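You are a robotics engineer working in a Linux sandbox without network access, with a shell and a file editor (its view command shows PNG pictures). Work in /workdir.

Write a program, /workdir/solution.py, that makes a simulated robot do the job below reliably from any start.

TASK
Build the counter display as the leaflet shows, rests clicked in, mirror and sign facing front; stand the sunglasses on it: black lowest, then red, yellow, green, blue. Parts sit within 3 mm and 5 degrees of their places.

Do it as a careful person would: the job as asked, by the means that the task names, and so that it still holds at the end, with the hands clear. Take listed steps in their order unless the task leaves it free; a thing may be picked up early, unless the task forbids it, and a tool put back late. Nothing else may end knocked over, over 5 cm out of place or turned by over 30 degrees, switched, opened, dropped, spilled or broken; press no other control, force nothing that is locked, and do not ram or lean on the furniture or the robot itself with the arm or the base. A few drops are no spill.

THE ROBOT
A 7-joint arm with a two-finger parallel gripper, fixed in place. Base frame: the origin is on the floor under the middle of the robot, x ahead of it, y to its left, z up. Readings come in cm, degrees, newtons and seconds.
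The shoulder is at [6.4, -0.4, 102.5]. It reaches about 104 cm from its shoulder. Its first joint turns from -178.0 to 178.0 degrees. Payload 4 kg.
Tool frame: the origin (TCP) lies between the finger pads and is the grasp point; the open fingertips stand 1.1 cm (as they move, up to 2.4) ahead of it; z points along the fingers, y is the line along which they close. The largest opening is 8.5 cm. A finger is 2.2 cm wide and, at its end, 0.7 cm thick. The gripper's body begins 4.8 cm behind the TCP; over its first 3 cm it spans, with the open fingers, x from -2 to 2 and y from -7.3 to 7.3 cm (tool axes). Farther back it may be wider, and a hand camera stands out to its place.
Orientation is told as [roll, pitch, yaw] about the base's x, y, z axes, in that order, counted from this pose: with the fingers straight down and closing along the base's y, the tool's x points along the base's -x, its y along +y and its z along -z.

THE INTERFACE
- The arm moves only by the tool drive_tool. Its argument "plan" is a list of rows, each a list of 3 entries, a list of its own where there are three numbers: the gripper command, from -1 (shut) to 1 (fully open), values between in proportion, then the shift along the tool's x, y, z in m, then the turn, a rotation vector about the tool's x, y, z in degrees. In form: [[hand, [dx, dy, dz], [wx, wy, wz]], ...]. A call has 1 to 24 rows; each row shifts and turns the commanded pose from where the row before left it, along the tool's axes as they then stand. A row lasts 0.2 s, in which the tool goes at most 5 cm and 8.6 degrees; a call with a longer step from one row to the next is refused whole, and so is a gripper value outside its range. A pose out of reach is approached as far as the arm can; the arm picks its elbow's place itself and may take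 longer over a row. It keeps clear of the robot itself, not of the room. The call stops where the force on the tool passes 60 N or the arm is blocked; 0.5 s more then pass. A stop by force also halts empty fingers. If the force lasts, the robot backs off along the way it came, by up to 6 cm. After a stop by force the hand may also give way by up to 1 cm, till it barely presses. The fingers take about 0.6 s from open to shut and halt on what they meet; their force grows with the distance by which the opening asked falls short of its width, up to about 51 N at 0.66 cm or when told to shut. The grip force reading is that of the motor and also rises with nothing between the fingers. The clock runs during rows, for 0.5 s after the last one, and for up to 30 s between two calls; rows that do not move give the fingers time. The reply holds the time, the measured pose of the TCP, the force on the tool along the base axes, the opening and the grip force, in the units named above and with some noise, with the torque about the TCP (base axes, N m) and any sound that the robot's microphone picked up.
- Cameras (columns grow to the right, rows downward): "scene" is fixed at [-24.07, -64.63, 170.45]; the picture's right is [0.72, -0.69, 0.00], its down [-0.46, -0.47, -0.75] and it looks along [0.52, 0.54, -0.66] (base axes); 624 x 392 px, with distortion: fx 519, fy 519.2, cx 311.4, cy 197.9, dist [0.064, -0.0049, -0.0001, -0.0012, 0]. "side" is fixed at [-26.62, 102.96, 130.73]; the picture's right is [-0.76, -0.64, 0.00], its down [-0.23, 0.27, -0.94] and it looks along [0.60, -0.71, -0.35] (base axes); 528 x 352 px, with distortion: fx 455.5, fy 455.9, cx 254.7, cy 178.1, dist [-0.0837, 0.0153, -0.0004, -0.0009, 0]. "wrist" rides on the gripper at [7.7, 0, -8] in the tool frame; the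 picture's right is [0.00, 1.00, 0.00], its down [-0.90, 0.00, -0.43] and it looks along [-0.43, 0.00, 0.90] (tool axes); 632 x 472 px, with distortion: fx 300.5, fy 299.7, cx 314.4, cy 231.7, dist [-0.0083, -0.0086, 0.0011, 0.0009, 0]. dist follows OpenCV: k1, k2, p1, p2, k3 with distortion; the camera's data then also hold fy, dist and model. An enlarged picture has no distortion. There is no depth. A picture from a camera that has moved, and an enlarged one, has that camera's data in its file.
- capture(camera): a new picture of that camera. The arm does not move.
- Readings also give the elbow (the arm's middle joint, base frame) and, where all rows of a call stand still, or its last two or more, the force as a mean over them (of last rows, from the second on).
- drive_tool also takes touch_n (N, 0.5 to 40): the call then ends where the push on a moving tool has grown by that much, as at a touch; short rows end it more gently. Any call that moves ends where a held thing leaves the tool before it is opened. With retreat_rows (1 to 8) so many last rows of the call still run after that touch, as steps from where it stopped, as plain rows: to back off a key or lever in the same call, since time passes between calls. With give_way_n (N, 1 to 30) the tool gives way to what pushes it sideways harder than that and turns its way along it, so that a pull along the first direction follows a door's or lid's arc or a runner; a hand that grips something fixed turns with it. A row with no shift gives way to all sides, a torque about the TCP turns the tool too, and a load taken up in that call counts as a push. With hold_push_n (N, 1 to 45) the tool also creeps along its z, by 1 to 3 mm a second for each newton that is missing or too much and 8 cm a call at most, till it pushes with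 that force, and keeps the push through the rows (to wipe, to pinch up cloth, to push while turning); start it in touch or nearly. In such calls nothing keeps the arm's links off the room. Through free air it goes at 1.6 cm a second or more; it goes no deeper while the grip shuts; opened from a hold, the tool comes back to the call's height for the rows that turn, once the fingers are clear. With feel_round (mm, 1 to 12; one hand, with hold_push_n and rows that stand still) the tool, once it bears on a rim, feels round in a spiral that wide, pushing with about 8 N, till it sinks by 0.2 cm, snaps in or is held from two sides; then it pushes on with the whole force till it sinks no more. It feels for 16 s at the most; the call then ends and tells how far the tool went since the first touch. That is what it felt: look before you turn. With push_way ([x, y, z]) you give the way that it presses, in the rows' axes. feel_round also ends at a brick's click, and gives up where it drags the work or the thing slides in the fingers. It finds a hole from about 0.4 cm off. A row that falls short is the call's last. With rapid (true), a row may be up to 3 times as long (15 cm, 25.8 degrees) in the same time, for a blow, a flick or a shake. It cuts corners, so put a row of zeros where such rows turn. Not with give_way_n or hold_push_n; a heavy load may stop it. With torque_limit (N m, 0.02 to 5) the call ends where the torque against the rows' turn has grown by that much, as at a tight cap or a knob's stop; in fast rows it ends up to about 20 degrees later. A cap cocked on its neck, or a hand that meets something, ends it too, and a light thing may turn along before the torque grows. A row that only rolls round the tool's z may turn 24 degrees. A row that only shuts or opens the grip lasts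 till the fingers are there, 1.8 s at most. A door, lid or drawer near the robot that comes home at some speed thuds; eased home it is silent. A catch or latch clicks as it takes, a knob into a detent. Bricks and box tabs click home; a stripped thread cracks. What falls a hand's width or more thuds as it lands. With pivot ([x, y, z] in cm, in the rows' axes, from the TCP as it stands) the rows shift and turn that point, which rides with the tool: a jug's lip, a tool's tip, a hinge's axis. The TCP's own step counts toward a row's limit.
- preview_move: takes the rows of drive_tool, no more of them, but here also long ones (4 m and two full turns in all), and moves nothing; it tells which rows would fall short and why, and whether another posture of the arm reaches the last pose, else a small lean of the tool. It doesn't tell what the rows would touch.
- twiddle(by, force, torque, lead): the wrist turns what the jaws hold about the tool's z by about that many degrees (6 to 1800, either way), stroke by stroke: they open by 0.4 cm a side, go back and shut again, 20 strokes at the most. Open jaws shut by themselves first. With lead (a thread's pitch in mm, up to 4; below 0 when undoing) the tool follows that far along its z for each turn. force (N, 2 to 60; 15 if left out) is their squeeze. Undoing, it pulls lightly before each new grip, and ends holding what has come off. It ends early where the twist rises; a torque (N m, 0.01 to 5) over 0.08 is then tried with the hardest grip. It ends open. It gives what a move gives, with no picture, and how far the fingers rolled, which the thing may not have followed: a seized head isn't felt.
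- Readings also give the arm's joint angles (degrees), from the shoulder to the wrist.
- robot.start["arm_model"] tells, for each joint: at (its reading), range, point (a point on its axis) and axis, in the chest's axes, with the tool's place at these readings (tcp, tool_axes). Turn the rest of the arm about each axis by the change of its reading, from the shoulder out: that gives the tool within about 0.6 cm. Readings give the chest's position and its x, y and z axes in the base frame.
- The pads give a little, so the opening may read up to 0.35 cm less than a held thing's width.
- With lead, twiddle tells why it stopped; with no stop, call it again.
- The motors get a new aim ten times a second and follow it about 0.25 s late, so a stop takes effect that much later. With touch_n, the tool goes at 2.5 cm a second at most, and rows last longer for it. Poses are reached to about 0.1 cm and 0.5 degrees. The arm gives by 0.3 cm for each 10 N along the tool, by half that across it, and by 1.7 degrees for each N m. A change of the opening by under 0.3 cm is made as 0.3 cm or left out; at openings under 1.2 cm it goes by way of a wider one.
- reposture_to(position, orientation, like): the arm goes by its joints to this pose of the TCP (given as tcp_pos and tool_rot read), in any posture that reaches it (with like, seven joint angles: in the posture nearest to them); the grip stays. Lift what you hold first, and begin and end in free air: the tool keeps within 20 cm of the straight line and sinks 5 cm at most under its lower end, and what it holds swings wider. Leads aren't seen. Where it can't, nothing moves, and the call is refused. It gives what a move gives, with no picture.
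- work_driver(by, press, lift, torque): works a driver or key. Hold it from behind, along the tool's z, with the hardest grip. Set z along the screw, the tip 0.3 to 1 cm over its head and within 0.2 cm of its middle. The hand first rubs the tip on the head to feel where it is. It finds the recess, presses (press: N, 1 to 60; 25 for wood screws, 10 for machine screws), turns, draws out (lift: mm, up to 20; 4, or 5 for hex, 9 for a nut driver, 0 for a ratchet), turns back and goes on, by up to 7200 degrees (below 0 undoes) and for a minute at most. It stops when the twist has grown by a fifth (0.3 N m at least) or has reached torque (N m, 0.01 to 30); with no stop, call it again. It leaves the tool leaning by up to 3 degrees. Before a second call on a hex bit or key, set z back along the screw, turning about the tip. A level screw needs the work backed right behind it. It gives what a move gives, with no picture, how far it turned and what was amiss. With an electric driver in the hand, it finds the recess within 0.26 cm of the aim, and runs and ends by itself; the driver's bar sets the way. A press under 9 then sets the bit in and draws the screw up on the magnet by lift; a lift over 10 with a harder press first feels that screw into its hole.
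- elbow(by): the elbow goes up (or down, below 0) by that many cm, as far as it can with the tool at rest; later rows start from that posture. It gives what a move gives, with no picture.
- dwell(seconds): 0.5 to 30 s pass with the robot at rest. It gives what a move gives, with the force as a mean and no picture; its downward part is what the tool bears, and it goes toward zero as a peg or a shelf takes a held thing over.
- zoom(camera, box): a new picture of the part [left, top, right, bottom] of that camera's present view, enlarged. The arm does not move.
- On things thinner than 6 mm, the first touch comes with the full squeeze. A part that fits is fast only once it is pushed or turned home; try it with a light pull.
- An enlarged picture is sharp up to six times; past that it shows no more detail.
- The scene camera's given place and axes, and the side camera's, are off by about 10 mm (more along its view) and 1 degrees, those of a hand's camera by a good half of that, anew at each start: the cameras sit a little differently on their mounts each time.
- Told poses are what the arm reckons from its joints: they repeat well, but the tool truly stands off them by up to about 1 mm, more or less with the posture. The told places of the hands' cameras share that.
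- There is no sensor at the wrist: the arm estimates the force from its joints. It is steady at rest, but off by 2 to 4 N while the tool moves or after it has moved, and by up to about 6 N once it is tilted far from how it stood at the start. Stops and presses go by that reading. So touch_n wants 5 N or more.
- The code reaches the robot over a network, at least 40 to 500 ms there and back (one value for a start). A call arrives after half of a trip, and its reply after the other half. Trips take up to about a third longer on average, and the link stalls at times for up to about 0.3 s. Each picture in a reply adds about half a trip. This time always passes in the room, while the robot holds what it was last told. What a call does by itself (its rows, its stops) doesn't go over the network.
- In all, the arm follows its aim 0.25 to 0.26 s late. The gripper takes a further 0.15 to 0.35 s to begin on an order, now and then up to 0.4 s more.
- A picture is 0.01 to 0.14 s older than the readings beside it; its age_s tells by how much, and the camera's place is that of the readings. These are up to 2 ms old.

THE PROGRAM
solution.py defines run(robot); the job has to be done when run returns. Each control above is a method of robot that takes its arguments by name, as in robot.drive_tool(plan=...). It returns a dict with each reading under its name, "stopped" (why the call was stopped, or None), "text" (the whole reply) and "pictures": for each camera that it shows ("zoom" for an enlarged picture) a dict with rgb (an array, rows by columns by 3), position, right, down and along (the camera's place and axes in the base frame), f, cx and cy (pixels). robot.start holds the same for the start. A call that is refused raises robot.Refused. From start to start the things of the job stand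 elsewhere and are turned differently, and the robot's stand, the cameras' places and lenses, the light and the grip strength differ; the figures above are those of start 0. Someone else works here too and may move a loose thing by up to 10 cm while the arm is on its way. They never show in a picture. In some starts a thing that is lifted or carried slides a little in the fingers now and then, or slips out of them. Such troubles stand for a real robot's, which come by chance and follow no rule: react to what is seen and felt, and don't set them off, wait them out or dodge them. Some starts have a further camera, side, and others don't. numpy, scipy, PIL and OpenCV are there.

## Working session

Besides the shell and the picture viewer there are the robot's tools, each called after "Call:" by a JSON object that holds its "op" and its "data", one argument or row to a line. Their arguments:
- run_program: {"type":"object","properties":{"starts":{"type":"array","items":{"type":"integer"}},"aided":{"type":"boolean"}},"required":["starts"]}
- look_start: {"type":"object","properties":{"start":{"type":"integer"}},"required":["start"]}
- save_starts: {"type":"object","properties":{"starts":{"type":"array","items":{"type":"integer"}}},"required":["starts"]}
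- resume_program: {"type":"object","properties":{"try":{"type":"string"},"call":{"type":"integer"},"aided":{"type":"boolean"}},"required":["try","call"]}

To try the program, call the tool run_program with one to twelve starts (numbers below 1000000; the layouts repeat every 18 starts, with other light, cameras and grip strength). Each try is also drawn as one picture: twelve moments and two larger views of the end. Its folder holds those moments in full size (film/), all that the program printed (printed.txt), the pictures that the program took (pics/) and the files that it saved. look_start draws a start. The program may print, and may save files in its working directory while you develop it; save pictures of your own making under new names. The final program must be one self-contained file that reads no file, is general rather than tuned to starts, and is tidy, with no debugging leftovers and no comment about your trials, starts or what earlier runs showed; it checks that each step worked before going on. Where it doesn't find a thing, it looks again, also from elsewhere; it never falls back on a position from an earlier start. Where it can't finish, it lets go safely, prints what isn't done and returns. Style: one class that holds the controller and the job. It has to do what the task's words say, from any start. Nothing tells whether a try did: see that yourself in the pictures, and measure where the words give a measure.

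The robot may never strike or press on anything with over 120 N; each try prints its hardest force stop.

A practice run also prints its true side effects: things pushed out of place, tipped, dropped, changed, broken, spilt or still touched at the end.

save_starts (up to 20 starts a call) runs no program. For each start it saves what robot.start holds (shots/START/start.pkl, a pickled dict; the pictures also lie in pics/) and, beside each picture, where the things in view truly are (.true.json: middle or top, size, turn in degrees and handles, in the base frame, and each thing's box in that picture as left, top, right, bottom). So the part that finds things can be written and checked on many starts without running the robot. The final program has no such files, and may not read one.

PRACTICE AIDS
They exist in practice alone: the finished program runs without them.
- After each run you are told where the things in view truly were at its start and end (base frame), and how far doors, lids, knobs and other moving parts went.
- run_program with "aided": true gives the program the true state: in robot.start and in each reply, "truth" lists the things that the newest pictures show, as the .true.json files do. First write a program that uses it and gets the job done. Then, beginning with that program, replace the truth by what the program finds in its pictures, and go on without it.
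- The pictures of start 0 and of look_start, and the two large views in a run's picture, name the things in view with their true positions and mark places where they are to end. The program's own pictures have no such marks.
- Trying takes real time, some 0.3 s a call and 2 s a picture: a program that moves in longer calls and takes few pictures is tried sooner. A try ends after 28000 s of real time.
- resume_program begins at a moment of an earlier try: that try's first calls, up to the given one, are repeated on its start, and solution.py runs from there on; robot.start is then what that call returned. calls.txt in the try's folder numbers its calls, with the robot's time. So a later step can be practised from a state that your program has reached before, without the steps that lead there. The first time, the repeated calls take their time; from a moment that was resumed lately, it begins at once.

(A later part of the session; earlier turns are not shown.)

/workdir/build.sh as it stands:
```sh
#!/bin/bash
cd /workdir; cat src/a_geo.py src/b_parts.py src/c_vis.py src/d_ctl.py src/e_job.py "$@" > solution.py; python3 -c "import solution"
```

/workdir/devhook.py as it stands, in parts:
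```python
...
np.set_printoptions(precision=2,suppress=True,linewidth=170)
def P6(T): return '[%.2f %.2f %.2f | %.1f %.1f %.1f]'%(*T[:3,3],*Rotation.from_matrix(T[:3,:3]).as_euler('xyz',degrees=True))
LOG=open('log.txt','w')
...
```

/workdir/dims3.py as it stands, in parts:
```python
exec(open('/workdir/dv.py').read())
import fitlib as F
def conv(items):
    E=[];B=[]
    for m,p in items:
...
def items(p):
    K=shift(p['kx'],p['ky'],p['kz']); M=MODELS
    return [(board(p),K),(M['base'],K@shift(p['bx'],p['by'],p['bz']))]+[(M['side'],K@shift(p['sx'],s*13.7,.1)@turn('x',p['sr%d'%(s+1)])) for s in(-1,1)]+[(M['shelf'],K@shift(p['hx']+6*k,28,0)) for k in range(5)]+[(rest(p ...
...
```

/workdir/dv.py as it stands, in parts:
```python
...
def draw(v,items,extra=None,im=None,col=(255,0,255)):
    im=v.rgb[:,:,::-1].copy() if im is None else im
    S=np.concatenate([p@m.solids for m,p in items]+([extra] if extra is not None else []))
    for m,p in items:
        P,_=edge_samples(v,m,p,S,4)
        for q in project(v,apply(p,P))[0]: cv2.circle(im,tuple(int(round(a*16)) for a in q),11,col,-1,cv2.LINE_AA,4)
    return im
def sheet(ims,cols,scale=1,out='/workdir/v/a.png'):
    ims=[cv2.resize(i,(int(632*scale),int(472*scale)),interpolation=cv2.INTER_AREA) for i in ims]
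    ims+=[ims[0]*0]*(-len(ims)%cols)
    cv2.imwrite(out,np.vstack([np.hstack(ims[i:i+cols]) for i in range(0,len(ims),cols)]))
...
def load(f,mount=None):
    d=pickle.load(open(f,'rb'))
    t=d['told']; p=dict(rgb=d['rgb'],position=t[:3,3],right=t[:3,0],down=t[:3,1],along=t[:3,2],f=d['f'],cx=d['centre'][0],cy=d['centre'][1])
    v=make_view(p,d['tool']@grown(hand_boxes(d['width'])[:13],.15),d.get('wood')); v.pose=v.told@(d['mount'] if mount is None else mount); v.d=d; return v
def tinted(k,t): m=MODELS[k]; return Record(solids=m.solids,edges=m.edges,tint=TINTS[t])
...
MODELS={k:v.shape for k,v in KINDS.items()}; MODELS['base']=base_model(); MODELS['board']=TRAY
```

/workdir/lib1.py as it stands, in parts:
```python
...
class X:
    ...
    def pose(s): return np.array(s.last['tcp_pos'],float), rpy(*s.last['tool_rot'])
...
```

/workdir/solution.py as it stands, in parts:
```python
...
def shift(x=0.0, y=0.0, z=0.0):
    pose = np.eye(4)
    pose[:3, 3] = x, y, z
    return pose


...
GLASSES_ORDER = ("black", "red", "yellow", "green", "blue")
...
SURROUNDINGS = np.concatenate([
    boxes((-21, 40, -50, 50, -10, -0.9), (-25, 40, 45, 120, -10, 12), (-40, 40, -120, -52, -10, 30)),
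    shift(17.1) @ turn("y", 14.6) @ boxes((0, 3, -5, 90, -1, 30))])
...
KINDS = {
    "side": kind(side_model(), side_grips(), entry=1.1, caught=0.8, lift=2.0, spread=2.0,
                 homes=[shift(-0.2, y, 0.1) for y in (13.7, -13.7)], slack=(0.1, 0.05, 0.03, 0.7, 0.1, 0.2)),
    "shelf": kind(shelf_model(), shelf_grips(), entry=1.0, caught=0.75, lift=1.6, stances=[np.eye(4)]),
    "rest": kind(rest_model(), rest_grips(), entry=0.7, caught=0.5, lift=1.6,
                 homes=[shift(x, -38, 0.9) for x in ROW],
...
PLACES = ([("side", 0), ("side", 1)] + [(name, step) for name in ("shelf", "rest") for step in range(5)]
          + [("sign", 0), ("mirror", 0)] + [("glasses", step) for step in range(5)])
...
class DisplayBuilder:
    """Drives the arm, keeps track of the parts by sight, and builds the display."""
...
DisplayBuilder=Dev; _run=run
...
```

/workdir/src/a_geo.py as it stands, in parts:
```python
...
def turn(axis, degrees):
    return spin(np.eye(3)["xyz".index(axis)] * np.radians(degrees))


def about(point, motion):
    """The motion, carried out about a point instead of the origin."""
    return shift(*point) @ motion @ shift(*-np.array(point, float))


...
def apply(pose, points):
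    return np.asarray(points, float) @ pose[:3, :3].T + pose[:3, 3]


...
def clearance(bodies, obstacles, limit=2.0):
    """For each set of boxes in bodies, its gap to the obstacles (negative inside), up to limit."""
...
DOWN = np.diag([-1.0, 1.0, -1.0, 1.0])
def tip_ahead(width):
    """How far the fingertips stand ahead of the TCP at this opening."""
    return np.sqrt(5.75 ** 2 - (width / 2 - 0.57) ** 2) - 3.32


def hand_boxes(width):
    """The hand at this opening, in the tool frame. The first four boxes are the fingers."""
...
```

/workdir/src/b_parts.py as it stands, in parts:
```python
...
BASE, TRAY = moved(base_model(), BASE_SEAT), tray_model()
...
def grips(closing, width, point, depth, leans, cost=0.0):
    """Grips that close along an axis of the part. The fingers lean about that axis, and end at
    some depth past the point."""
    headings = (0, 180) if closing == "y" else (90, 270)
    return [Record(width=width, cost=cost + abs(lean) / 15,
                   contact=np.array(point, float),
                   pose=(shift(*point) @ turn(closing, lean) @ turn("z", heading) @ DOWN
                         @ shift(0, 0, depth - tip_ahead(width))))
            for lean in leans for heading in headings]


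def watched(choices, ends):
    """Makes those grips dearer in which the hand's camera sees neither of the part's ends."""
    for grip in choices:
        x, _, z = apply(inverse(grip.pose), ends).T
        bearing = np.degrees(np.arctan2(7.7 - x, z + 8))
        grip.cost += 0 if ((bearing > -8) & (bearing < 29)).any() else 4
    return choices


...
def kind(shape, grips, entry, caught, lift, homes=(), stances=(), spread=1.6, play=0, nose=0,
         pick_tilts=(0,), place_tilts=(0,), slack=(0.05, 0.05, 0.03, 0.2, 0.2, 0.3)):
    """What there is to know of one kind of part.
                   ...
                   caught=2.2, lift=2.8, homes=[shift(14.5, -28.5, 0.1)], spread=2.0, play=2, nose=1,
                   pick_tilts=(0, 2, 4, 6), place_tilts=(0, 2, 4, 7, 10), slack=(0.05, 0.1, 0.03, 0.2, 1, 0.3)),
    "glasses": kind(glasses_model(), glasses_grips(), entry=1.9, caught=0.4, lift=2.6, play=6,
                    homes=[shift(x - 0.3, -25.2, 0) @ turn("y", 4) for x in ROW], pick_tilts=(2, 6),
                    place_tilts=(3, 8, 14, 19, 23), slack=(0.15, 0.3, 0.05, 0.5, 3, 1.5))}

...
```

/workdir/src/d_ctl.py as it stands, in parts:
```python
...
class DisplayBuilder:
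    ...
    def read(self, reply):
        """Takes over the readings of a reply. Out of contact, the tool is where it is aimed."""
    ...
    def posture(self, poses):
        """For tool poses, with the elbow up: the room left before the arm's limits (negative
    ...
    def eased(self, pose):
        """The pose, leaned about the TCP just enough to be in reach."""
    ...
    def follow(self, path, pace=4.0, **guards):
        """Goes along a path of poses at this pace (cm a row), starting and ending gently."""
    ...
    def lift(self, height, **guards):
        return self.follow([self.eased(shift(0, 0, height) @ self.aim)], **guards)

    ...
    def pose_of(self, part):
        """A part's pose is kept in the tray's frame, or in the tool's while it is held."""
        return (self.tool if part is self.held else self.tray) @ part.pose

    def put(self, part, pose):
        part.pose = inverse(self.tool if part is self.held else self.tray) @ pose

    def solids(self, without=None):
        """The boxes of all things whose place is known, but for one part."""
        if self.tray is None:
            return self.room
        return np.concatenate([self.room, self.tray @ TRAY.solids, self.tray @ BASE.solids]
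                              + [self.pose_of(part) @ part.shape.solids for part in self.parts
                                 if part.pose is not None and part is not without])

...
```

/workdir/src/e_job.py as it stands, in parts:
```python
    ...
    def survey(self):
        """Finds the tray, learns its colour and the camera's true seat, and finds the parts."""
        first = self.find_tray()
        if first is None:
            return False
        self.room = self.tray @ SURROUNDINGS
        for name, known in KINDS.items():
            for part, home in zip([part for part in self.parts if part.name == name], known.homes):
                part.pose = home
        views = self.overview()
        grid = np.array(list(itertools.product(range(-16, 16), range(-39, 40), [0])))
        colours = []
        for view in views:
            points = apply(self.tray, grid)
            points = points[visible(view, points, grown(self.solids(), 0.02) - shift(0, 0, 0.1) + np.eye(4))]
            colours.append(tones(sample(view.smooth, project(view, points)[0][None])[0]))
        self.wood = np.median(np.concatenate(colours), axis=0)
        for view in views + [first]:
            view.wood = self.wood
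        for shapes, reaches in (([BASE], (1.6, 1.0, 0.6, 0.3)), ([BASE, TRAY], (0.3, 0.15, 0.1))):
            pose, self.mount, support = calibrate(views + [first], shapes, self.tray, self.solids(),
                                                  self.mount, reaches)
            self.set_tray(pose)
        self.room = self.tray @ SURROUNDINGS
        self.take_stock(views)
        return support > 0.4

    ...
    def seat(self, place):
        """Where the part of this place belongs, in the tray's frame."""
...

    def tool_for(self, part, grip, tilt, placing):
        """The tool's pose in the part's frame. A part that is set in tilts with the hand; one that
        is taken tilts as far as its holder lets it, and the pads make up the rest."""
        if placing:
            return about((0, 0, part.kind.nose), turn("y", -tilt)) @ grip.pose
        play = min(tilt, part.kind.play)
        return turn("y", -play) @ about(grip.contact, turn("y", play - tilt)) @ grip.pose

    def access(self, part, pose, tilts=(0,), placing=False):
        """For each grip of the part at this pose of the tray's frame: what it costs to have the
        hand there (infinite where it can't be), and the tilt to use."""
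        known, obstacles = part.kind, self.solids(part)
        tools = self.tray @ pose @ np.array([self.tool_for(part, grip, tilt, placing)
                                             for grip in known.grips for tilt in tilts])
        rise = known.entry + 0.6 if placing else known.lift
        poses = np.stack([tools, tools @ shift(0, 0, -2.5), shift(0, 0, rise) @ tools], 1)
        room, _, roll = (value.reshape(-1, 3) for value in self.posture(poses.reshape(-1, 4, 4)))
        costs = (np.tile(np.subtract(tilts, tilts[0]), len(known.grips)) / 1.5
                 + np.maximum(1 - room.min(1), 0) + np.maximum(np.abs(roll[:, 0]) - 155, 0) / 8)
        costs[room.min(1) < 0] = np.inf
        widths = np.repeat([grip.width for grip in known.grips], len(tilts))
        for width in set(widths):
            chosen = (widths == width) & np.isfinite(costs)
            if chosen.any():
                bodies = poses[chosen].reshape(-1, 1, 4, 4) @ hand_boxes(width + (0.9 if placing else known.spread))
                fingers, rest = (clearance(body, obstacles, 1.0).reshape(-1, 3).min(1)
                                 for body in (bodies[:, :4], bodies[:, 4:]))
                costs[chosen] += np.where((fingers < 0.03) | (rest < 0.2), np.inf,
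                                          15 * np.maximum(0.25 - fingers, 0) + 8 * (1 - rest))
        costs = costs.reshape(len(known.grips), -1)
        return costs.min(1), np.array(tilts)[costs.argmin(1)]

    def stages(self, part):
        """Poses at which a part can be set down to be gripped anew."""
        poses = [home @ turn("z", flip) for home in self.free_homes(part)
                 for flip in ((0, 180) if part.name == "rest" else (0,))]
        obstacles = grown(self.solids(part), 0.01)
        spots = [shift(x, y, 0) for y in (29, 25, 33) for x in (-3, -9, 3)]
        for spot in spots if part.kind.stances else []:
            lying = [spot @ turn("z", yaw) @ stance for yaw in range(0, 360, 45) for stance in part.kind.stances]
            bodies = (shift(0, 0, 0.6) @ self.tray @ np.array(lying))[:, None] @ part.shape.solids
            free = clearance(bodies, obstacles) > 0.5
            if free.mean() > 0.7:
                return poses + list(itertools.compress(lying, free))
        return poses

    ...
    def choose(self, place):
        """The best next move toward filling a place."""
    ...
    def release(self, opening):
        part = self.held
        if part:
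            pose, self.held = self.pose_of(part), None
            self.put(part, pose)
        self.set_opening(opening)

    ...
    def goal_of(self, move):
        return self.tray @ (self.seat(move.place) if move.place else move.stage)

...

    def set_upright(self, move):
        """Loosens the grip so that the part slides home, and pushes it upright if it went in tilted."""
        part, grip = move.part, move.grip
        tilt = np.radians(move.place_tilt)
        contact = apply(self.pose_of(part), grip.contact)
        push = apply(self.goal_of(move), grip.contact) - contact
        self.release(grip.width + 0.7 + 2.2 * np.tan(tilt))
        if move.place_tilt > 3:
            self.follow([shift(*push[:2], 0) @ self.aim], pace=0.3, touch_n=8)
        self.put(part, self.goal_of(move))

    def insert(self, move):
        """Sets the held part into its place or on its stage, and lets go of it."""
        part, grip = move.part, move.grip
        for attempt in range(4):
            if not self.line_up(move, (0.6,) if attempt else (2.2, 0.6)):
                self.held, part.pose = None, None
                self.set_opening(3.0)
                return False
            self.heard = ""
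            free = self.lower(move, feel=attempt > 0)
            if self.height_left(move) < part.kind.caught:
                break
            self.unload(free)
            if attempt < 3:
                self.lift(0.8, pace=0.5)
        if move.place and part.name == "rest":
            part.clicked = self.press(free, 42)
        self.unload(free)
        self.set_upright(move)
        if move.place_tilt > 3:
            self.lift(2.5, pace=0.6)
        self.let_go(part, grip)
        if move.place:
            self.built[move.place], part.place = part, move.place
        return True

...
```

```bash
cd /workdir && sed -i 's/grown(self.solids(), 0.02) - shift(0, 0, 0.1) + np.eye(4))/self.solids())/' src/e_job.py && ./build.sh && cat > pl.py <<'EOF'
import pickle,time,sys
from solution import *
np.set_printoptions(precision=1,suppress=True,linewidth=170)
MID=[(50.1,7.5),(55,12.5),(50,2.5),(60,17.5),(50,12.5),(60,12.5),(60,22.5),(45,17.5),(60,7.5),(60,12.5),(55,12.5),(50,2.5),(50,2.5),(65,7.5),(50,12.5),(55,12.5),(60,12.5),(60,17.5)]
def mk(n):
    s=DisplayBuilder(Record(start=pickle.load(open(f'shots/{n}/start.pkl','rb'))))
    s.tray=shift(MID[n][0]+.3,MID[n][1],75); s.room=s.tray@SURROUNDINGS
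    for name,k in KINDS.items():
        H=k.homes or [shift(-15.5+6*i,28,0) for i in range(5)]
        if name=='glasses': H=[H[i] for i in(3,0,4,1,2)]
        for p,h in zip([p for p in s.parts if p.name==name],H): p.pose=h
    return s
def desc(m):
    g=m.grip; d=g.pose[:3,2]; l=np.degrees(np.arctan2(d[0]+d[1],-d[2]))
    return '%s y%.0f l%.0f c%s t%d/%d $%.0f%s'%(m.part.name[:2],g.contact[1],l,'+-'[int(g.pose[0,0]+g.pose[1,0]<0)],m.pick_tilt,m.place_tilt,m.cost,'' if m.place else '>stage w%.1f'%g.width)
def go(s):
    out=[]
    for place in PLACES:
        for _ in range(4):
            m=s.choose(place)
            if not m: out.append('NONE %s'%(place,)); p=[p for p in s.parts if p.name==place[0] and p.place is None and p.colour in(None,GLASSES_ORDER[place[1]])][0]; break
            out.append(desc(m)); p=m.part
            if m.place: break
            p.pose=m.stage
        p.pose=s.seat(place); p.place=place; s.built[place]=p
    return out
if __name__=='__main__':
  for n in map(int,sys.argv[1:]):
    t=time.time(); print(n,' | '.join(go(mk(n))),'%.1fs'%(time.time()-t))
EOF
python3 pl.py 0 7 6 13 2
```

```text
0 si y0 l10 c- t0/0 $1 | si y0 l20 c- t0/0 $5 | sh y0 l0 c- t0/0 $0 | sh y0 l0 c- t0/0 $0 | sh y0 l0 c- t0/0 $0 | sh y0 l0 c- t0/0 $0 | sh y0 l0 c- t0/0 $0 | re y0 l0 c+ t0/0 $0 | re y0 l0 c+ t0/0 $0 | re y0 l0 c+ t0/0 $0 | re y0 l0 c+ t0/0 $0 | re y0 l0 c+ t0/0 $0 | si y2 l-12 c+ t12/0 $13 | mi y-3 l0 c- t0/0 $1 | gl y-4 l0 c- t2/3 $0 | gl y-4 l0 c- t2/3 $0 | gl y-4 l0 c- t2/3 $0 | gl y-4 l0 c- t2/3 $0 | gl y-4 l0 c- t2/14 $10 0.5s
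7 si y0 l0 c- t0/0 $0 | si y0 l20 c- t0/0 $3 | sh y0 l0 c- t0/0 $0 | sh y0 l0 c- t0/0 $0 | sh y0 l0 c- t0/0 $0 | sh y0 l0 c- t0/0 $0 | sh y0 l0 c- t0/0 $0 | re y0 l0 c- t0/0 $0 | re y0 l0 c- t0/0 $0 | re y0 l0 c+ t0/0 $0 | re y0 l0 c+ t0/0 $0 | re y0 l0 c+ t0/0 $0 | si y-2 l12 c- t12/0 $13 | mi y-3 l0 c- t0/0 $1 | gl y-4 l0 c- t2/3 $0 | gl y-4 l0 c- t2/3 $0 | gl y-4 l0 c- t2/3 $0 | gl y-4 l0 c- t2/3 $0 | gl y-4 l0 c- t2/14 $10 0.5s
6 si y0 l0 c- t0/0 $0 | si y0 l20 c- t0/0 $2 | sh y0 l0 c- t0/0 $0 | sh y0 l0 c- t0/0 $0 | sh y0 l0 c- t0/0 $0 | sh y0 l20 c- t0/0 $1 | sh y0 l30 c- t0/0 $3 | re y0 l0 c+ t0/0 $0 | re y0 l0 c+ t0/0 $0 | re y0 l0 c+ t0/0 $0 | re y0 l0 c+ t0/0 $0 | re y0 l0 c+ t0/0 $0 | si y-2 l24 c+ t12/0 $17 | mi y0 l24 c+ t2/4 $6 | gl y-4 l0 c- t2/3 $0 | gl y-4 l0 c- t2/3 $0 | gl y-4 l0 c- t2/3 $0 | gl y-4 l0 c- t2/3 $0 | gl y-4 l0 c- t2/14 $10 0.4s
13 si y0 l20 c- t0/0 $2 | si y0 l0 c- t0/0 $5 | sh y0 l0 c- t0/0 $0 | sh y0 l0 c- t0/0 $0 | sh y0 l0 c- t0/0 $0 | sh y0 l0 c- t0/0 $0 | sh y0 l20 c- t0/0 $2 | re y0 l0 c+ t0/0 $0 | re y0 l0 c+ t0/0 $0 | re y0 l0 c+ t0/0 $0 | re y0 l0 c+ t0/0 $0 | re y0 l10 c+ t0/0 $2 | si y-2 l12 c- t12/0 $14 | NONE ('mirror', 0) | gl y-4 l0 c- t2/3 $0 | gl y-4 l0 c- t2/3 $0 | gl y4 l0 c- t2/3 $0 | gl y-4 l0 c- t2/3 $0 | gl y-4 l0 c- t2/14 $10 0.4s
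2 si y0 l20 c- t0/0 $1 | si y0 l20 c- t0/0 $2 | sh y0 l0 c- t0/0 $0 | sh y0 l0 c- t0/0 $0 | sh y0 l0 c- t0/0 $0 | sh y0 l0 c- t0/0 $0 | sh y0 l0 c- t0/0 $0 | re y0 l0 c+ t0/0 $0 | re y0 l0 c+ t0/0 $0 | re y0 l0 c+ t0/0 $0 | re y0 l0 c+ t0/0 $0 | re y0 l0 c+ t0/0 $0 | si y2 l-12 c+ t12/0 $13 | mi y-3 l0 c- t0/0 $1 | gl y-4 l0 c- t2/3 $0 | gl y-4 l0 c- t2/3 $0 | gl y-4 l0 c- t2/3 $0 | gl y-4 l0 c- t2/3 $0 | gl y-4 l0 c- t2/14 $10 0.5s
```

```bash
cd /workdir && python3 - <<'EOF'
p='src/b_parts.py'; s=open(p).read()
i=s.index('    headings = (0, 180) if'); j=s.index('def watched')
s=s[:i]+'''    frames = [(lean, shift(*point) @ turn(closing, lean) @ turn("z", heading) @ DOWN)
              for lean in leans for heading in ((0, 180) if closing == "y" else (90, 270))]
    return [Record(width=width, cost=cost + abs(lean) / 12, contact=apply(frame, (0, 0, depth / 2)),
                   pose=frame @ shift(0, 0, depth - tip_ahead(width))) for lean, frame in frames]


'''+s[j:]
s=s.replace("place_tilts=(3, 8, 14, 19, 23)","place_tilts=(3, 9, 15, 19, 22, 25, 28)")
open(p,'w').write(s)
p='src/e_job.py'; s=open(p).read()
i=s.index('    def tool_for('); j=s.index('    def stages(')
s=s[:i]+'''    def tool_for(self, part, grip, tilt, placing):
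        """The tool's pose in the part's frame. A part that is set in tilts with the hand; one that
        is taken tilts as far as its holder lets it, and the pads make up the rest."""
        if placing:
            return about((0, 0, part.kind.nose), turn("y", -tilt)) @ grip.pose
        play = min(tilt, part.kind.play)
        return turn("y", -play) @ about(grip.contact, turn("y", play - tilt)) @ grip.pose

    def righted(self, grip, tilt):
        """Where a tilted hand, with the grip loosened, has pushed the part upright."""
        return shift(0.2 * (tilt > 3)) @ about(grip.contact, turn("y", -tilt)) @ grip.pose

    def access(self, part, pose, tilts=(0,), placing=False):
        """For each grip of the part at this pose of the tray's frame: what it costs to have the
        hand there (infinite where it can't be), and the tilt to use."""
        known, obstacles = part.kind, self.solids(part)
        choices = list(itertools.product(known.grips, tilts))
        tools = self.tray @ pose @ np.array([self.tool_for(part, *choice, placing) for choice in choices])
        last = self.tray @ pose @ np.array([self.righted(*choice) for choice in choices]) if placing else tools
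        rise = known.entry + 0.5 if placing else known.lift
        poses = np.stack([tools, shift(0, 0, rise) @ tools, last, last @ shift(0, 0, -2)], 1)
        room, _, roll = (value.reshape(-1, 4) for value in self.posture(poses.reshape(-1, 4, 4)))
        costs = (np.tile(np.subtract(tilts, tilts[0]), len(known.grips)) ** 2 / (30 if placing else 12)
                 + np.maximum(1 - room.min(1), 0) + np.maximum(np.abs(roll[:, 0]) - 160, 0) / 8)
        costs[room[:, :3].min(1) < 0] = np.inf
        widths = np.repeat([grip.width for grip in known.grips], len(tilts))
        for width in set(widths):
            chosen = (widths == width) & np.isfinite(costs)
            if chosen.any():
                bodies = poses[chosen].reshape(-1, 1, 4, 4) @ hand_boxes(width + (0.9 if placing else known.spread))
                fingers, rest = (clearance(body, obstacles, 0.8).reshape(-1, 4).min(1)
                                 for body in (bodies[:, :4], bodies[:, 4:]))
                costs[chosen] += np.where((fingers < 0.03) | (rest < 0.15), np.inf,
                                          15 * np.maximum(0.25 - fingers, 0) + 25 * (0.8 - rest) ** 2)
        costs = costs.reshape(len(known.grips), -1)
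        return costs.min(1), np.array(tilts)[costs.argmin(1)]

'''+s[j:]
i=s.index('    def set_upright('); j=s.index('    def insert(')
s=s[:i]+'''    def set_upright(self, move):
        """Loosens the grip so that the part slides home, and pushes it upright if it went in tilted."""
        part, grip, tilt = move.part, move.grip, move.place_tilt
        contact = apply(self.pose_of(part), grip.contact)
        push = apply(self.goal_of(move) @ shift(0.2), grip.contact) - contact
        self.release(grip.width + 0.85)
        if tilt > 3:
            self.follow([shift(*push[:2], 0) @ self.aim], pace=0.3, touch_n=8)
            self.follow([self.eased(shift(-0.3, 0, 2.3) @ self.aim)], pace=0.6)
        self.put(part, self.goal_of(move))

'''+s[j:]
s=s.replace('''        if move.place_tilt > 3:
            self.lift(2.5, pace=0.6)
''','')
open(p,'w').write(s)
EOF
./build.sh; cat > t.py <<'EOF'
from pl import *
for n in(0,3,6,13):
    print(n,' | '.join(go(mk(n))[12:][k] for k in(0,1,6)))
s=mk(13); go(s); m=s.built['mirror',0]
for p in s.parts:
    if p.name=='glasses': p.pose=KINDS['glasses'].homes[GLASSES_ORDER.index(p.colour)]
a,ta=s.access(m,m.kind.homes[0],(0,2,4,6,8,10)); b,tb=s.access(m,s.seat(('mirror',0)),(0,2,4,7,10,13),True)
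for g,x,tx,y,ty in zip(m.kind.grips,a,ta,b,tb):
    if x+y+g.cost<30: print(desc(Record(part=m,grip=g,pick_tilt=tx,place_tilt=ty,cost=x+y+g.cost,place=1)),'%.1f %.1f'%(x,y))
EOF
python3 t.py
```

```text
0 si y2 l-12 c+ t9/0 $10 | mi y-3 l0 c- t0/0 $1 | gl y-4 l0 c- t2/22 $12
3 si y-5 l12 c+ t9/0 $15 | mi y-3 l0 c- t2/7 $4 | gl y-4 l0 c- t2/22 $12
6 si y-2 l24 c+ t12/0 $19 | mi y0 l24 c+ t2/4 $4 | gl y-4 l0 c- t2/22 $12
13 si y-2 l12 c- t12/0 $15 | NONE ('mirror', 0) | gl y-4 l0 c- t2/22 $12
mi y-3 l-12 c- t10/13 $17 8.7 6.8
mi y-3 l-12 c+ t10/13 $21 8.7 6.8
mi y3 l0 c- t10/13 $20 8.9 6.8
mi y3 l0 c+ t10/13 $16 8.9 6.8
mi y-6 l-24 c- t8/13 $16 5.7 7.1
mi y-6 l-24 c+ t8/13 $20 5.7 7.1
mi y-6 l-12 c- t10/13 $18 9.3 6.4
mi y-6 l-12 c+ t10/13 $22 9.3 6.4
mi y-8 l-24 c- t8/13 $21 6.2 6.7
mi y-8 l-24 c+ t8/13 $21 6.2 6.7
mi y8 l12 c- t10/13 $23 9.3 6.3
mi y8 l12 c+ t10/13 $23 9.3 6.3
```

```bash
cd /workdir && sed -n 7,16p runs/012_start0/printed.txt | cut -c1-220; grep -n -i -A8 "mirror" e1.py | cut -c1-260 | head -24; cat >> t.py <<'EOF'
print('pick/place min tilt')
for y in(-7.8,-3,3,7.8):
    print(y,[(round(np.degrees(np.arctan2(g.pose[1,2],-g.pose[2,2]))),int(tx) if x<99 else None,int(ty) if z<99 else None) for g,x,tx,z,ty in zip(m.kind.grips[::2],np.minimum(a[::2],a[1::2]),ta[::2],np.minimum(b[::2],b[1::2]),tb[::2]) if abs(g.contact[1]-y)<.8])
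EOF
python3 t.py | tail -5
```

```text
rel [36.99, 1.79, 80.23] [0.2, 29.8, -90.0] F [1.8, 0.4, 2.6] w 1.19 []
grip [64.22, -21.01, 86.2] [5.9, 0.0, -90.0] F [-6.9, 1.3, 2.8] w 0.35 []
up [64.23, -21.02, 86.2] [5.8, 0.0, -90.0] F [-3.9, 0.9, -3.9] w 0.35 []
up [64.21, -21.16, 86.34] [5.6, 0.9, -90.0] F [-3.8, -1.3, -8.9] w 0.35 []
up [64.27, -21.27, 86.54] [5.6, 1.1, -90.1] F [-2.1, -3.3, -12.1] w 0.35 []
OFF [ 64.78 -21.    90.67] [64.75, -20.99, 91.07] [8.0, -0.1, -89.9] F [0.4, 0.2, 0.3] w 0.29 []
OFF [ 54.73 -21.   110.19] [54.74, -20.95, 109.79] [8.0, 0.0, -89.8] F [1.3, 1.3, 0.1] w 0.29 []
OFF [ 30.  35. 118.] [32.88, 28.94, 117.09] [1.1, 0.5, -134.8] F [0.5, -1.2, -0.3] w 0.29 ['out of reach, approached as far as the arm can: row 15 (row ']
in [61.72, 7.5, 104.35] [8.2, -0.1, -90.0] F [-1.4, 0.6, 1.4] w 0.32 []
in [61.76, 7.48, 103.89] [8.2, -0.1, -90.1] F [-1.7, 1.3, 3.2] w 0.32 []
15:    # mirror: mismatch 8
16-    M=shift(64.9,-21,75.0); c=np.array([0,0,10]); G=shift(*c)@tool(-90)@shift(0,0,-1.2)
17-    Pk=M@about(c,turn('y',-8))@G
18-    x.go(shift(0,0,16)@Pk,w=2.2); x.go(Pk@shift(0,0,-5));x.cap('m0'); x.fine(Pk,step=1.5); x.grip(0,'grip')
19-    for i in range(3): x.by(0,0,.5,step=.15,tag='up',keep=True)
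20-    x.by(0,0,3,step=1); x.cap('m1'); x.go(shift(-10,0,24)@Pk)
21-    present(x,'mir',[-90],5,13)
22-    Mg=shift(63.15,7.5,93.0); Pl=Mg@about([0,0,1],turn('y',-8))@G
23-    x.go(shift(-8,0,6)@Pl); x.fine(shift(0,0,1.4)@Pl,step=3); x.cap('m2'); x.zoomat('m3',[63.15,15.7,94],2.5)
pick/place min tilt
-7.8 [(-48, 4, None), (-36, 6, None), (-24, 8, 13), (-12, None, 13), (0, None, 13), (12, None, 13), (24, None, 13), (36, None, None), (48, None, None)]
-3 [(-48, 4, None), (-36, 4, None), (-24, 8, None), (-12, 10, 13), (0, None, 13), (12, None, 13), (24, None, 13), (36, None, 13), (48, None, None)]
3 [(-48, 4, None), (-36, 4, None), (-24, 6, None), (-12, 8, None), (0, 10, 13), (12, None, 13), (24, None, 10), (36, None, 10), (48, None, 10)]
7.8 [(-48, None, None), (-36, None, None), (-24, 6, None), (-12, 6, None), (0, 8, None), (12, 10, 13), (24, None, 10), (36, None, 10), (48, None, 10)]
```

```bash
cd /workdir && sed -i 's/place_tilts=(0, 2, 4, 7, 10)/place_tilts=(0, 2, 4, 7, 10, 13, 16, 19)/; s/pick_tilts=(0, 2, 4, 6)/pick_tilts=(0, 2, 4)/' src/b_parts.py && ./build.sh && python3 t.py | head -4 && ./build.sh devhook.py && rm -f log.txt
```

```text
0 si y2 l-12 c+ t9/0 $10 | mi y-3 l0 c- t0/0 $1 | gl y-4 l0 c- t2/22 $12
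3 si y-5 l12 c+ t9/0 $15 | mi y-3 l0 c- t2/7 $4 | gl y-4 l0 c- t2/22 $12
6 si y-2 l24 c+ t12/0 $19 | mi y0 l24 c+ t2/4 $4 | gl y-4 l0 c- t2/22 $12
13 si y-2 l12 c- t12/0 $15 | mi y-3 l-36 c- t4/19 $19 | gl y-4 l0 c- t2/22 $12
```

Call:
{"op": "run_program", "data": {
  "starts": [0]
}}

```text
start 0: the program ran to its end; ended at 603 s after 345 calls; force stops 1, the hardest at 60 N; side effects: none; picture: runs/015_start0/film.png
truly, at the start (base frame, cm): stepped side middle [50.1, 21.2, 84.3], turned -90.0 degrees; stepped side middle [50.1, -6.2, 84.3], turned -90.0 degrees; display shelf middle [34.8, 35.5, 75.6], turned -90.0 degrees; black display sunglasses middle [53.1, -17.7, 77.3], turned -90.0 degrees; display shelf middle [40.8, 35.5, 75.6], turned -90.0 degrees; red display sunglasses middle [35.1, -17.7, 77.3], turned -90.0 degrees; display shelf middle [46.8, 35.5, 75.6], turned -90.0 degrees; yellow display sunglasses middle [59.1, -17.7, 77.3], turned -90.0 degrees; display shelf middle [52.8, 35.5, 75.6], turned -90.0 degrees; green display sunglasses middle [41.1, -17.7, 77.3], turned -90.0 degrees; display shelf middle [58.8, 35.5, 75.6], turned -90.0 degrees; blue display sunglasses middle [47.1, -17.7, 77.3], turned -90.0 degrees; display mirror middle [64.8, -21.0, 80.5], turned -90.0 degrees; name sign middle [64.8, 35.5, 76.7], turned -90.0 degrees; nose rest middle [35.3, -30.5, 77.6], turned -90.0 degrees; nose rest middle [41.3, -30.5, 77.6], turned -90.0 degrees
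truly, at the end (base frame, cm): stepped side middle [51.0, 15.9, 84.7], turned -90.0 degrees; stepped side middle [50.8, -0.5, 84.7], turned -90.0 degrees; display shelf middle [49.9, 7.7, 84.4], turned 90.0 degrees; black display sunglasses middle [53.2, -17.7, 77.3], turned -90.0 degrees; display shelf middle [54.7, 7.7, 87.2], turned 90.0 degrees; red display sunglasses middle [35.2, -17.7, 77.3], turned -90.0 degrees; display shelf middle [59.5, 7.7, 90.0], turned -90.0 degrees; yellow display sunglasses middle [59.2, -17.7, 77.3], turned -90.0 degrees; display shelf middle [45.1, 7.8, 81.6], turned -90.0 degrees; green display sunglasses middle [41.2, -17.7, 77.3], turned -90.0 degrees; display shelf middle [40.2, 7.8, 78.8], turned -90.0 degrees; blue display sunglasses middle [47.2, -17.7, 77.3], turned -90.0 degrees; display mirror middle [64.8, -21.0, 80.5], turned -90.0 degrees; name sign middle [64.8, 35.5, 76.7], turned -90.0 degrees; nose rest middle [36.2, -37.0, 74.0], turned 0.0 degrees; nose rest middle [45.7, -27.6, 75.9], turned 87.0 degrees
Not done: rest 1, rest 2, rest 3, rest 4, rest 5, sign 1, mirror 1, glasses 1, glasses 2, glasses 3, glasses 4, glasses 5
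notes ['nopick shelf t104', 'nopick shelf t111', 'nopick shelf t129', 'nopick shelf t146', 'nopick shelf t218', 'nopick shelf t224', 'nopick shelf t231', 'nomove shelf2', 'nopick shelf t309', 'nopick shelf t342', 'nomove shelf4', 'nopick rest t417', 'nopick rest t427', 'nopick rest t440', 'nopick rest t452', 'nopick rest t463', 'nopick rest t470', 'nopick rest t472', 'nopick rest t473', 'noclick t501', 'noclick t521', 'unseated rest0 t526', 'retry rest t570', 'noclick t573', 'noclick t594', 'unseated rest0 t598'] real 887
```

```bash
cd /workdir && cut -c1-210 runs/015_start0/log.txt | sed -n 1,100p
```

```text
   v1 t12 q [ 17   7   1  87   6  66 -17] w 8.53
   v2 t16 q [  1  27  25  75  -2  82 -69] w 8.53
   v3 t19 q [  48   16   13   84   14   80 -126] w 8.53
   v4 t24 q [-79   8 -25 109 -21  56  65] w 8.53
   v5 t28 q [ 32  23 -50  99  46  68 -98] w 8.53
   v6 t33 q [  5  58 -76  44  43 105  37] w 8.53
   v7 t36 q [ -69   49 -110   95   41   84   51] w 8.53
  stock side  [-0.20 13.70 0.12 | 0.2 0.0 0.0]
  stock side  [-0.19 -13.71 0.13 | -0.0 0.1 -0.1]
  stock shelf  [-9.20 28.02 0.08 | -0.1 -0.0 -179.3]
  stock shelf  [-15.42 28.04 0.03 | 0.0 -0.1 180.0]
  stock shelf  [8.63 28.02 -0.07 | -0.0 -0.1 -0.1]
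  stock shelf  [2.62 28.03 -0.07 | -0.0 -0.0 -0.0]
  stock shelf  [-3.34 28.04 -0.04 | 0.0 -0.0 180.0]
  stock rest  [-14.96 -38.00 0.90 | -0.0 0.0 -0.1]
  stock rest  [-8.95 -37.99 0.90 | -0.0 -0.0 0.3]
  stock rest  [-2.95 -37.97 0.89 | -0.0 -0.0 -0.4]
  stock rest  [3.05 -38.00 0.88 | 0.0 -0.0 -0.2]
  stock rest  [9.05 -38.01 0.87 | -0.0 -0.1 -0.3]
  stock sign  [14.65 28.05 0.10 | -0.0 0.0 -0.0]
  stock mirror  [14.58 -28.54 0.10 | 0.0 -0.2 -0.0]
  stock glasses black [2.70 -25.20 0.00 | -0.0 4.2 -0.2]
  stock glasses red [-15.31 -25.19 0.00 | -0.0 3.9 -0.1]
  stock glasses yellow [8.68 -25.24 0.03 | 0.1 3.8 -0.0]
  stock glasses green [-9.32 -25.25 0.01 | 0.0 4.0 -0.1]
  stock glasses blue [-3.39 -25.23 -0.02 | -0.0 4.6 -0.1]
tray [50.31 7.50 75.40 | 0.0 0.0 0.1] mount [0.17 -0.10 0.18 | 0.1 0.2 0.2] wood [4.96 0.17 0.4 ] True
MOVE t35.8 ('side', 0) from [-0.20 13.70 0.12 | 0.2 0.0 0.0] grip 0.6 [3.8 0.  9.6] dir [ 0.  0. -1.] cam [-1.  0.  0.] tilts 0 0 cost 0.3  0.0s
   v8 t42 q [-11  67 -90  80  66  94 110] w 2.55
   seen True 0.79 188 [-0.05 0.05 0.01 | 0.0 0.0 0.1]
   picked True w 0.61 F [ 0.3 -0.8 -3.3]
   v9 t50 q [-18  68 -90  84  68  92 114] w 0.61
   held True 0.72 166 [-0.01 0.10 0.08 | -0.0 0.1 -0.3]
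   disp True 0.73 245 [-0.10 -0.01 0.03 | 0.0 0.0 0.0]
   v10 t51 q [-18  69 -89  85  69  90 114] w 0.61
   held True 0.73 163 [0.00 -0.02 0.02 | -0.1 -0.2 0.1]
   disp True 0.74 275 [-0.05 0.03 0.02 | 0.0 0.0 -0.1]
   ! t56.5 [54.91, 15.64, 86.51] [0.3, 0.6, -0.3] w 0.61 ["stopped in row 7: the force on the tool changed by as much as was asked; the commanded pose now lies on the row's line, as far alo"]
   lowered left 0.13 F [0.4 1.  1.5] lat [0.05 0.01]
   v11 t62 q [-18  66 -90  83  66  93 115] w 1.8
   disp True 0.76 292 [-0.00 -0.01 0.01 | 0.0 0.0 -0.0]
   seated True 0.78 188 [0.05 0.03 0.12 | -0.0 -0.6 0.0] 0.72 186 [0.08 0.02 0.88 | -0.1 -0.9 -0.1]
MOVE t62.3 ('side', 1) from [-0.19 -13.71 0.13 | -0.0 0.1 -0.1] grip 0.6 [3.8 0.  9.6] dir [ 0.  0. -1.] cam [-1.  0.  0.] tilts 0 0 cost 4.0  0.0s
   v12 t66 q [-46  70 -98  89  70  98 133] w 2.61
   seen True 0.75 190 [-0.00 0.03 -0.01 | -0.0 -0.0 0.2]
   picked True w 0.61 F [ 0.2  1.  -2.8]
   v13 t75 q [-39  71 -96  89  71  96 128] w 0.61
   held True 0.73 166 [-0.02 0.09 0.06 | -0.1 0.1 -0.1]
   disp True 0.86 200 [-0.01 0.01 -0.02 | 0.0 0.0 0.1]
   v14 t77 q [-39  72 -95  91  72  94 127] w 0.61
   held True 0.72 169 [0.04 0.00 0.01 | -0.1 -0.2 0.1]
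   disp True 0.86 223 [-0.02 0.00 -0.02 | 0.0 0.0 -0.0]
   ! t81.8 [54.8, -0.76, 86.51] [0.6, 0.7, 2.0] w 0.61 ["stopped in row 7: the force on the tool changed by as much as was asked; the commanded pose now lies on the row's line, as far alo"]
   lowered left 0.14 F [ 0.5 -0.3  2.6] lat [-0.03  0.04]
   v15 t87 q [-39  69 -96  87  69  97 129] w 1.8
   disp True 0.85 208 [0.04 -0.02 -0.04 | 0.0 0.0 0.0]
   seated True 0.78 188 [0.01 0.03 0.14 | -0.1 -0.4 -0.0] 0.72 190 [-0.00 0.03 0.50 | -0.0 -0.9 -0.0]
MOVE t87.4 ('shelf', 0) from [-9.20 28.02 0.08 | -0.1 -0.0 -179.3] grip 3 [0.   0.   0.22] dir [ 0.  0. -1.] cam [-0. -1.  0.] tilts 0 0 cost 0.0  0.1s
   v16 t92 q [ 12  58 -66  91  56  69   1] w 4.61
   seen True 0.62 239 [-0.01 -0.14 -0.02 | 0.1 0.1 -0.9]
   picked False w 4.09 F [ 0.1 -0.3 -0.6]
MOVE t103.7 ('shelf', 0) from [-9.19 28.16 0.06 | -0.0 0.1 179.8] grip 3 [0.   0.   0.22] dir [ 0.  0. -1.] cam [0. 1. 0.] tilts 0 0 cost 0.0  0.1s
   v17 t111 q [  31   42  -24   92   20   51 -152] w 4.61
   seen False 0.20 239 [0.04 0.09 -0.00 | 0.0 0.0 -1.9]
   picked False w 4.61 F [0.2 0.2 1.4]
MOVE t110.6 ('shelf', 0) from [-15.42 28.04 0.03 | 0.0 -0.1 180.0] grip 3 [0.   0.   0.22] dir [ 0.  0. -1.] cam [-0. -1.  0.] tilts 0 0 cost 0.0  0.1s
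   v18 t118 q [ 14  55 -67 100  56  66  -9] w 4.61
   seen True 0.56 239 [-0.22 -0.15 0.00 | 0.1 0.0 -0.2]
   ! t124.9 [34.95, 35.73, 78.26] [1.4, -0.1, 1.5] w 0.29 ['stopped in row 1: the held thing left the tool; the commanded pose is now the measured one']
   picked False w 4.09 F [ 0.7  0.4 -1.3]
MOVE t129.2 ('shelf', 0) from [-15.20 28.18 0.03 | 0.1 -0.0 179.8] grip 3 [0.   0.   0.22] dir [ 0.  0. -1.] cam [0. 1. 0.] tilts 0 0 cost 0.0  0.1s
   v19 t136 q [  36   37  -23  100   19   46 -158] w 4.61
   seen True 0.37 243 [0.44 0.24 0.01 | -0.0 0.0 -0.4]
   picked False w 4.09 F [0.7 1.3 0.5]
MOVE t145.6 ('shelf', 0) from [8.63 28.02 -0.07 | -0.0 -0.1 -0.1] grip 3 [0.   0.   0.22] dir [ 0.  0. -1.] cam [-0. -1.  0.] tilts 0 0 cost 0.0  0.1s
   v20 t148 q [  27   57  -16   56   15   68 -132] w 4.61
   seen True 0.68 243 [0.07 -0.11 0.08 | 0.3 -0.0 -0.1]
   picked True w 2.99 F [ 1.1  0.1 -1.7]
   v21 t158 q [  -1   25  -17  120   12   36 -114] w 2.99
   held True 0.78 226 [0.02 -0.01 0.05 | -0.2 -0.0 0.1]
   disp True 0.64 315 [0.24 -0.14 0.01 | 0.0 0.0 -0.1] [-0.02 0.00 0.00 | -0.1 -0.0 -0.0] [-0.08 -0.00 -0.00 | 0.1 -0.0 -0.0]
   v22 t160 q [   0   27  -16  121   12   33 -114] w 2.99
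   held True 0.80 224 [0.00 0.03 0.03 | -0.1 0.0 0.0]
   disp True 0.62 351 [-0.00 0.03 0.03 | 0.0 0.0 0.1] [-0.03 0.00 -0.00 | -0.0 -0.0 -0.0] [-0.02 -0.00 0.00 | 0.1 0.0 -0.0]
   ! t165.0 [40.59, 7.35, 81.15] [-0.2, -0.1, 2.6] w 2.99 ["stopped in row 7: the force on the tool changed by as much as was asked; the commanded pose now lies on the row's line, as far alo"]
   lowered left -0.01 F [-0.6 -0.2  1.7] lat [-0.01 -0.04]
   v23 t171 q [  -3   23  -18  119   10   39 -113] w 4.23
   disp True 0.74 424 [0.00 -0.00 -0.00 | 0.0 0.0 0.0] [-0.01 -0.00 -0.00 | 0.1 -0.0 0.0] [-0.02 -0.00 0.00 | -0.0 0.0 0.0]
   seated True 0.86 224 [0.01 -0.04 0.02 | -0.1 0.2 0.0] 0.78 232 [-0.02 -0.00 0.42 | 1.8 2.3 0.1]
MOVE t170.7 ('shelf', 1) from [2.62 28.03 -0.07 | -0.0 -0.0 -0.0] grip 3 [0.   0.   0.22] dir [ 0.  0. -1.] cam [-0. -1.  0.] tilts 0 0 cost 0.0  0.0s
   v24 t174 q [  29   50  -17   71   14   61 -136] w 4.64
   seen True 0.73 239 [-0.12 -0.01 0.04 | 0.2 0.0 -0.1]
   picked True w 2.99 F [ 0.3  0.2 -1.2]
   v25 t187 q [  -2   26  -17  109   10   46 -111] w 2.99
   held True 0.80 224 [0.05 -0.03 0.09 | -0.0 -0.2 -0.3]
   disp True 0.70 617 [0.01 -0.02 -0.02 | 0.0 0.0 -0.1] [0.00 0.01 -0.00 | -0.0 0.0 0.0] [0.02 0.00 0.00 | -0.1 0.0 0.0]
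   v26 t188 q [  -2   28  -16  111   11   42 -110] w 2.99
   held True 0.79 226 [-0.05 0.02 -0.03 | -0.1 0.1 -0.0]
   disp True 0.66 661 [0.00 0.01 0.00 | 0.0 0.0 -0.0] [-0.03 -0.00 -0.00 | 0.0 -0.0 0.0] [-0.01 -0.00 0.00 | -0.0 -0.0 0.0]
   lowered left -0.01 F [-2.2  1.5  5.6] lat [-0.02 -0.06]
```

```bash
cd /workdir && python3 - <<'EOF'
s=open('dv.py').read()
s+='''
def shape_of(name,colour=None): return tinted(name,colour) if colour else MODELS[name]
def items_of(d): return [(shape_of(n,c),(d['tool'] if h else d['tray'])@p) for n,c,p,pl,h in d['parts'] if p is not None]+[(BASE,d['tray'])]
def show(run,ns,cols=3,scale=.8,over=False):
    import glob; r=glob.glob('/workdir/runs/%s*'%run)[0]; ims=[]
    for n in ns:
        v=load(r+'/v%03d.pkl'%n); im=draw(v,items_of(v.d),v.d['tray']@TRAY.solids) if over else v.rgb[:,:,::-1].copy()
        cv2.putText(im,str(n),(5,25),0,.9,(0,255,0),2); ims.append(im)
    sheet(ims,cols,scale)
'''
open('dv.py','w').write(s)
open('sh.py','w').write('''exec(open('/workdir/dv.py').read())
a=sys.argv[1:]; over='o' in a; a=[x for x in a if x!='o']; ns=list(map(int,a[1:])); c=min(len(ns),3) if len(ns)!=4 else 2
show(a[0],ns,c,.75 if c==3 else 1,over)
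''')
EOF
python3 sh.py 015 5 6 16 17 21 23
```

```text
(no output)
```

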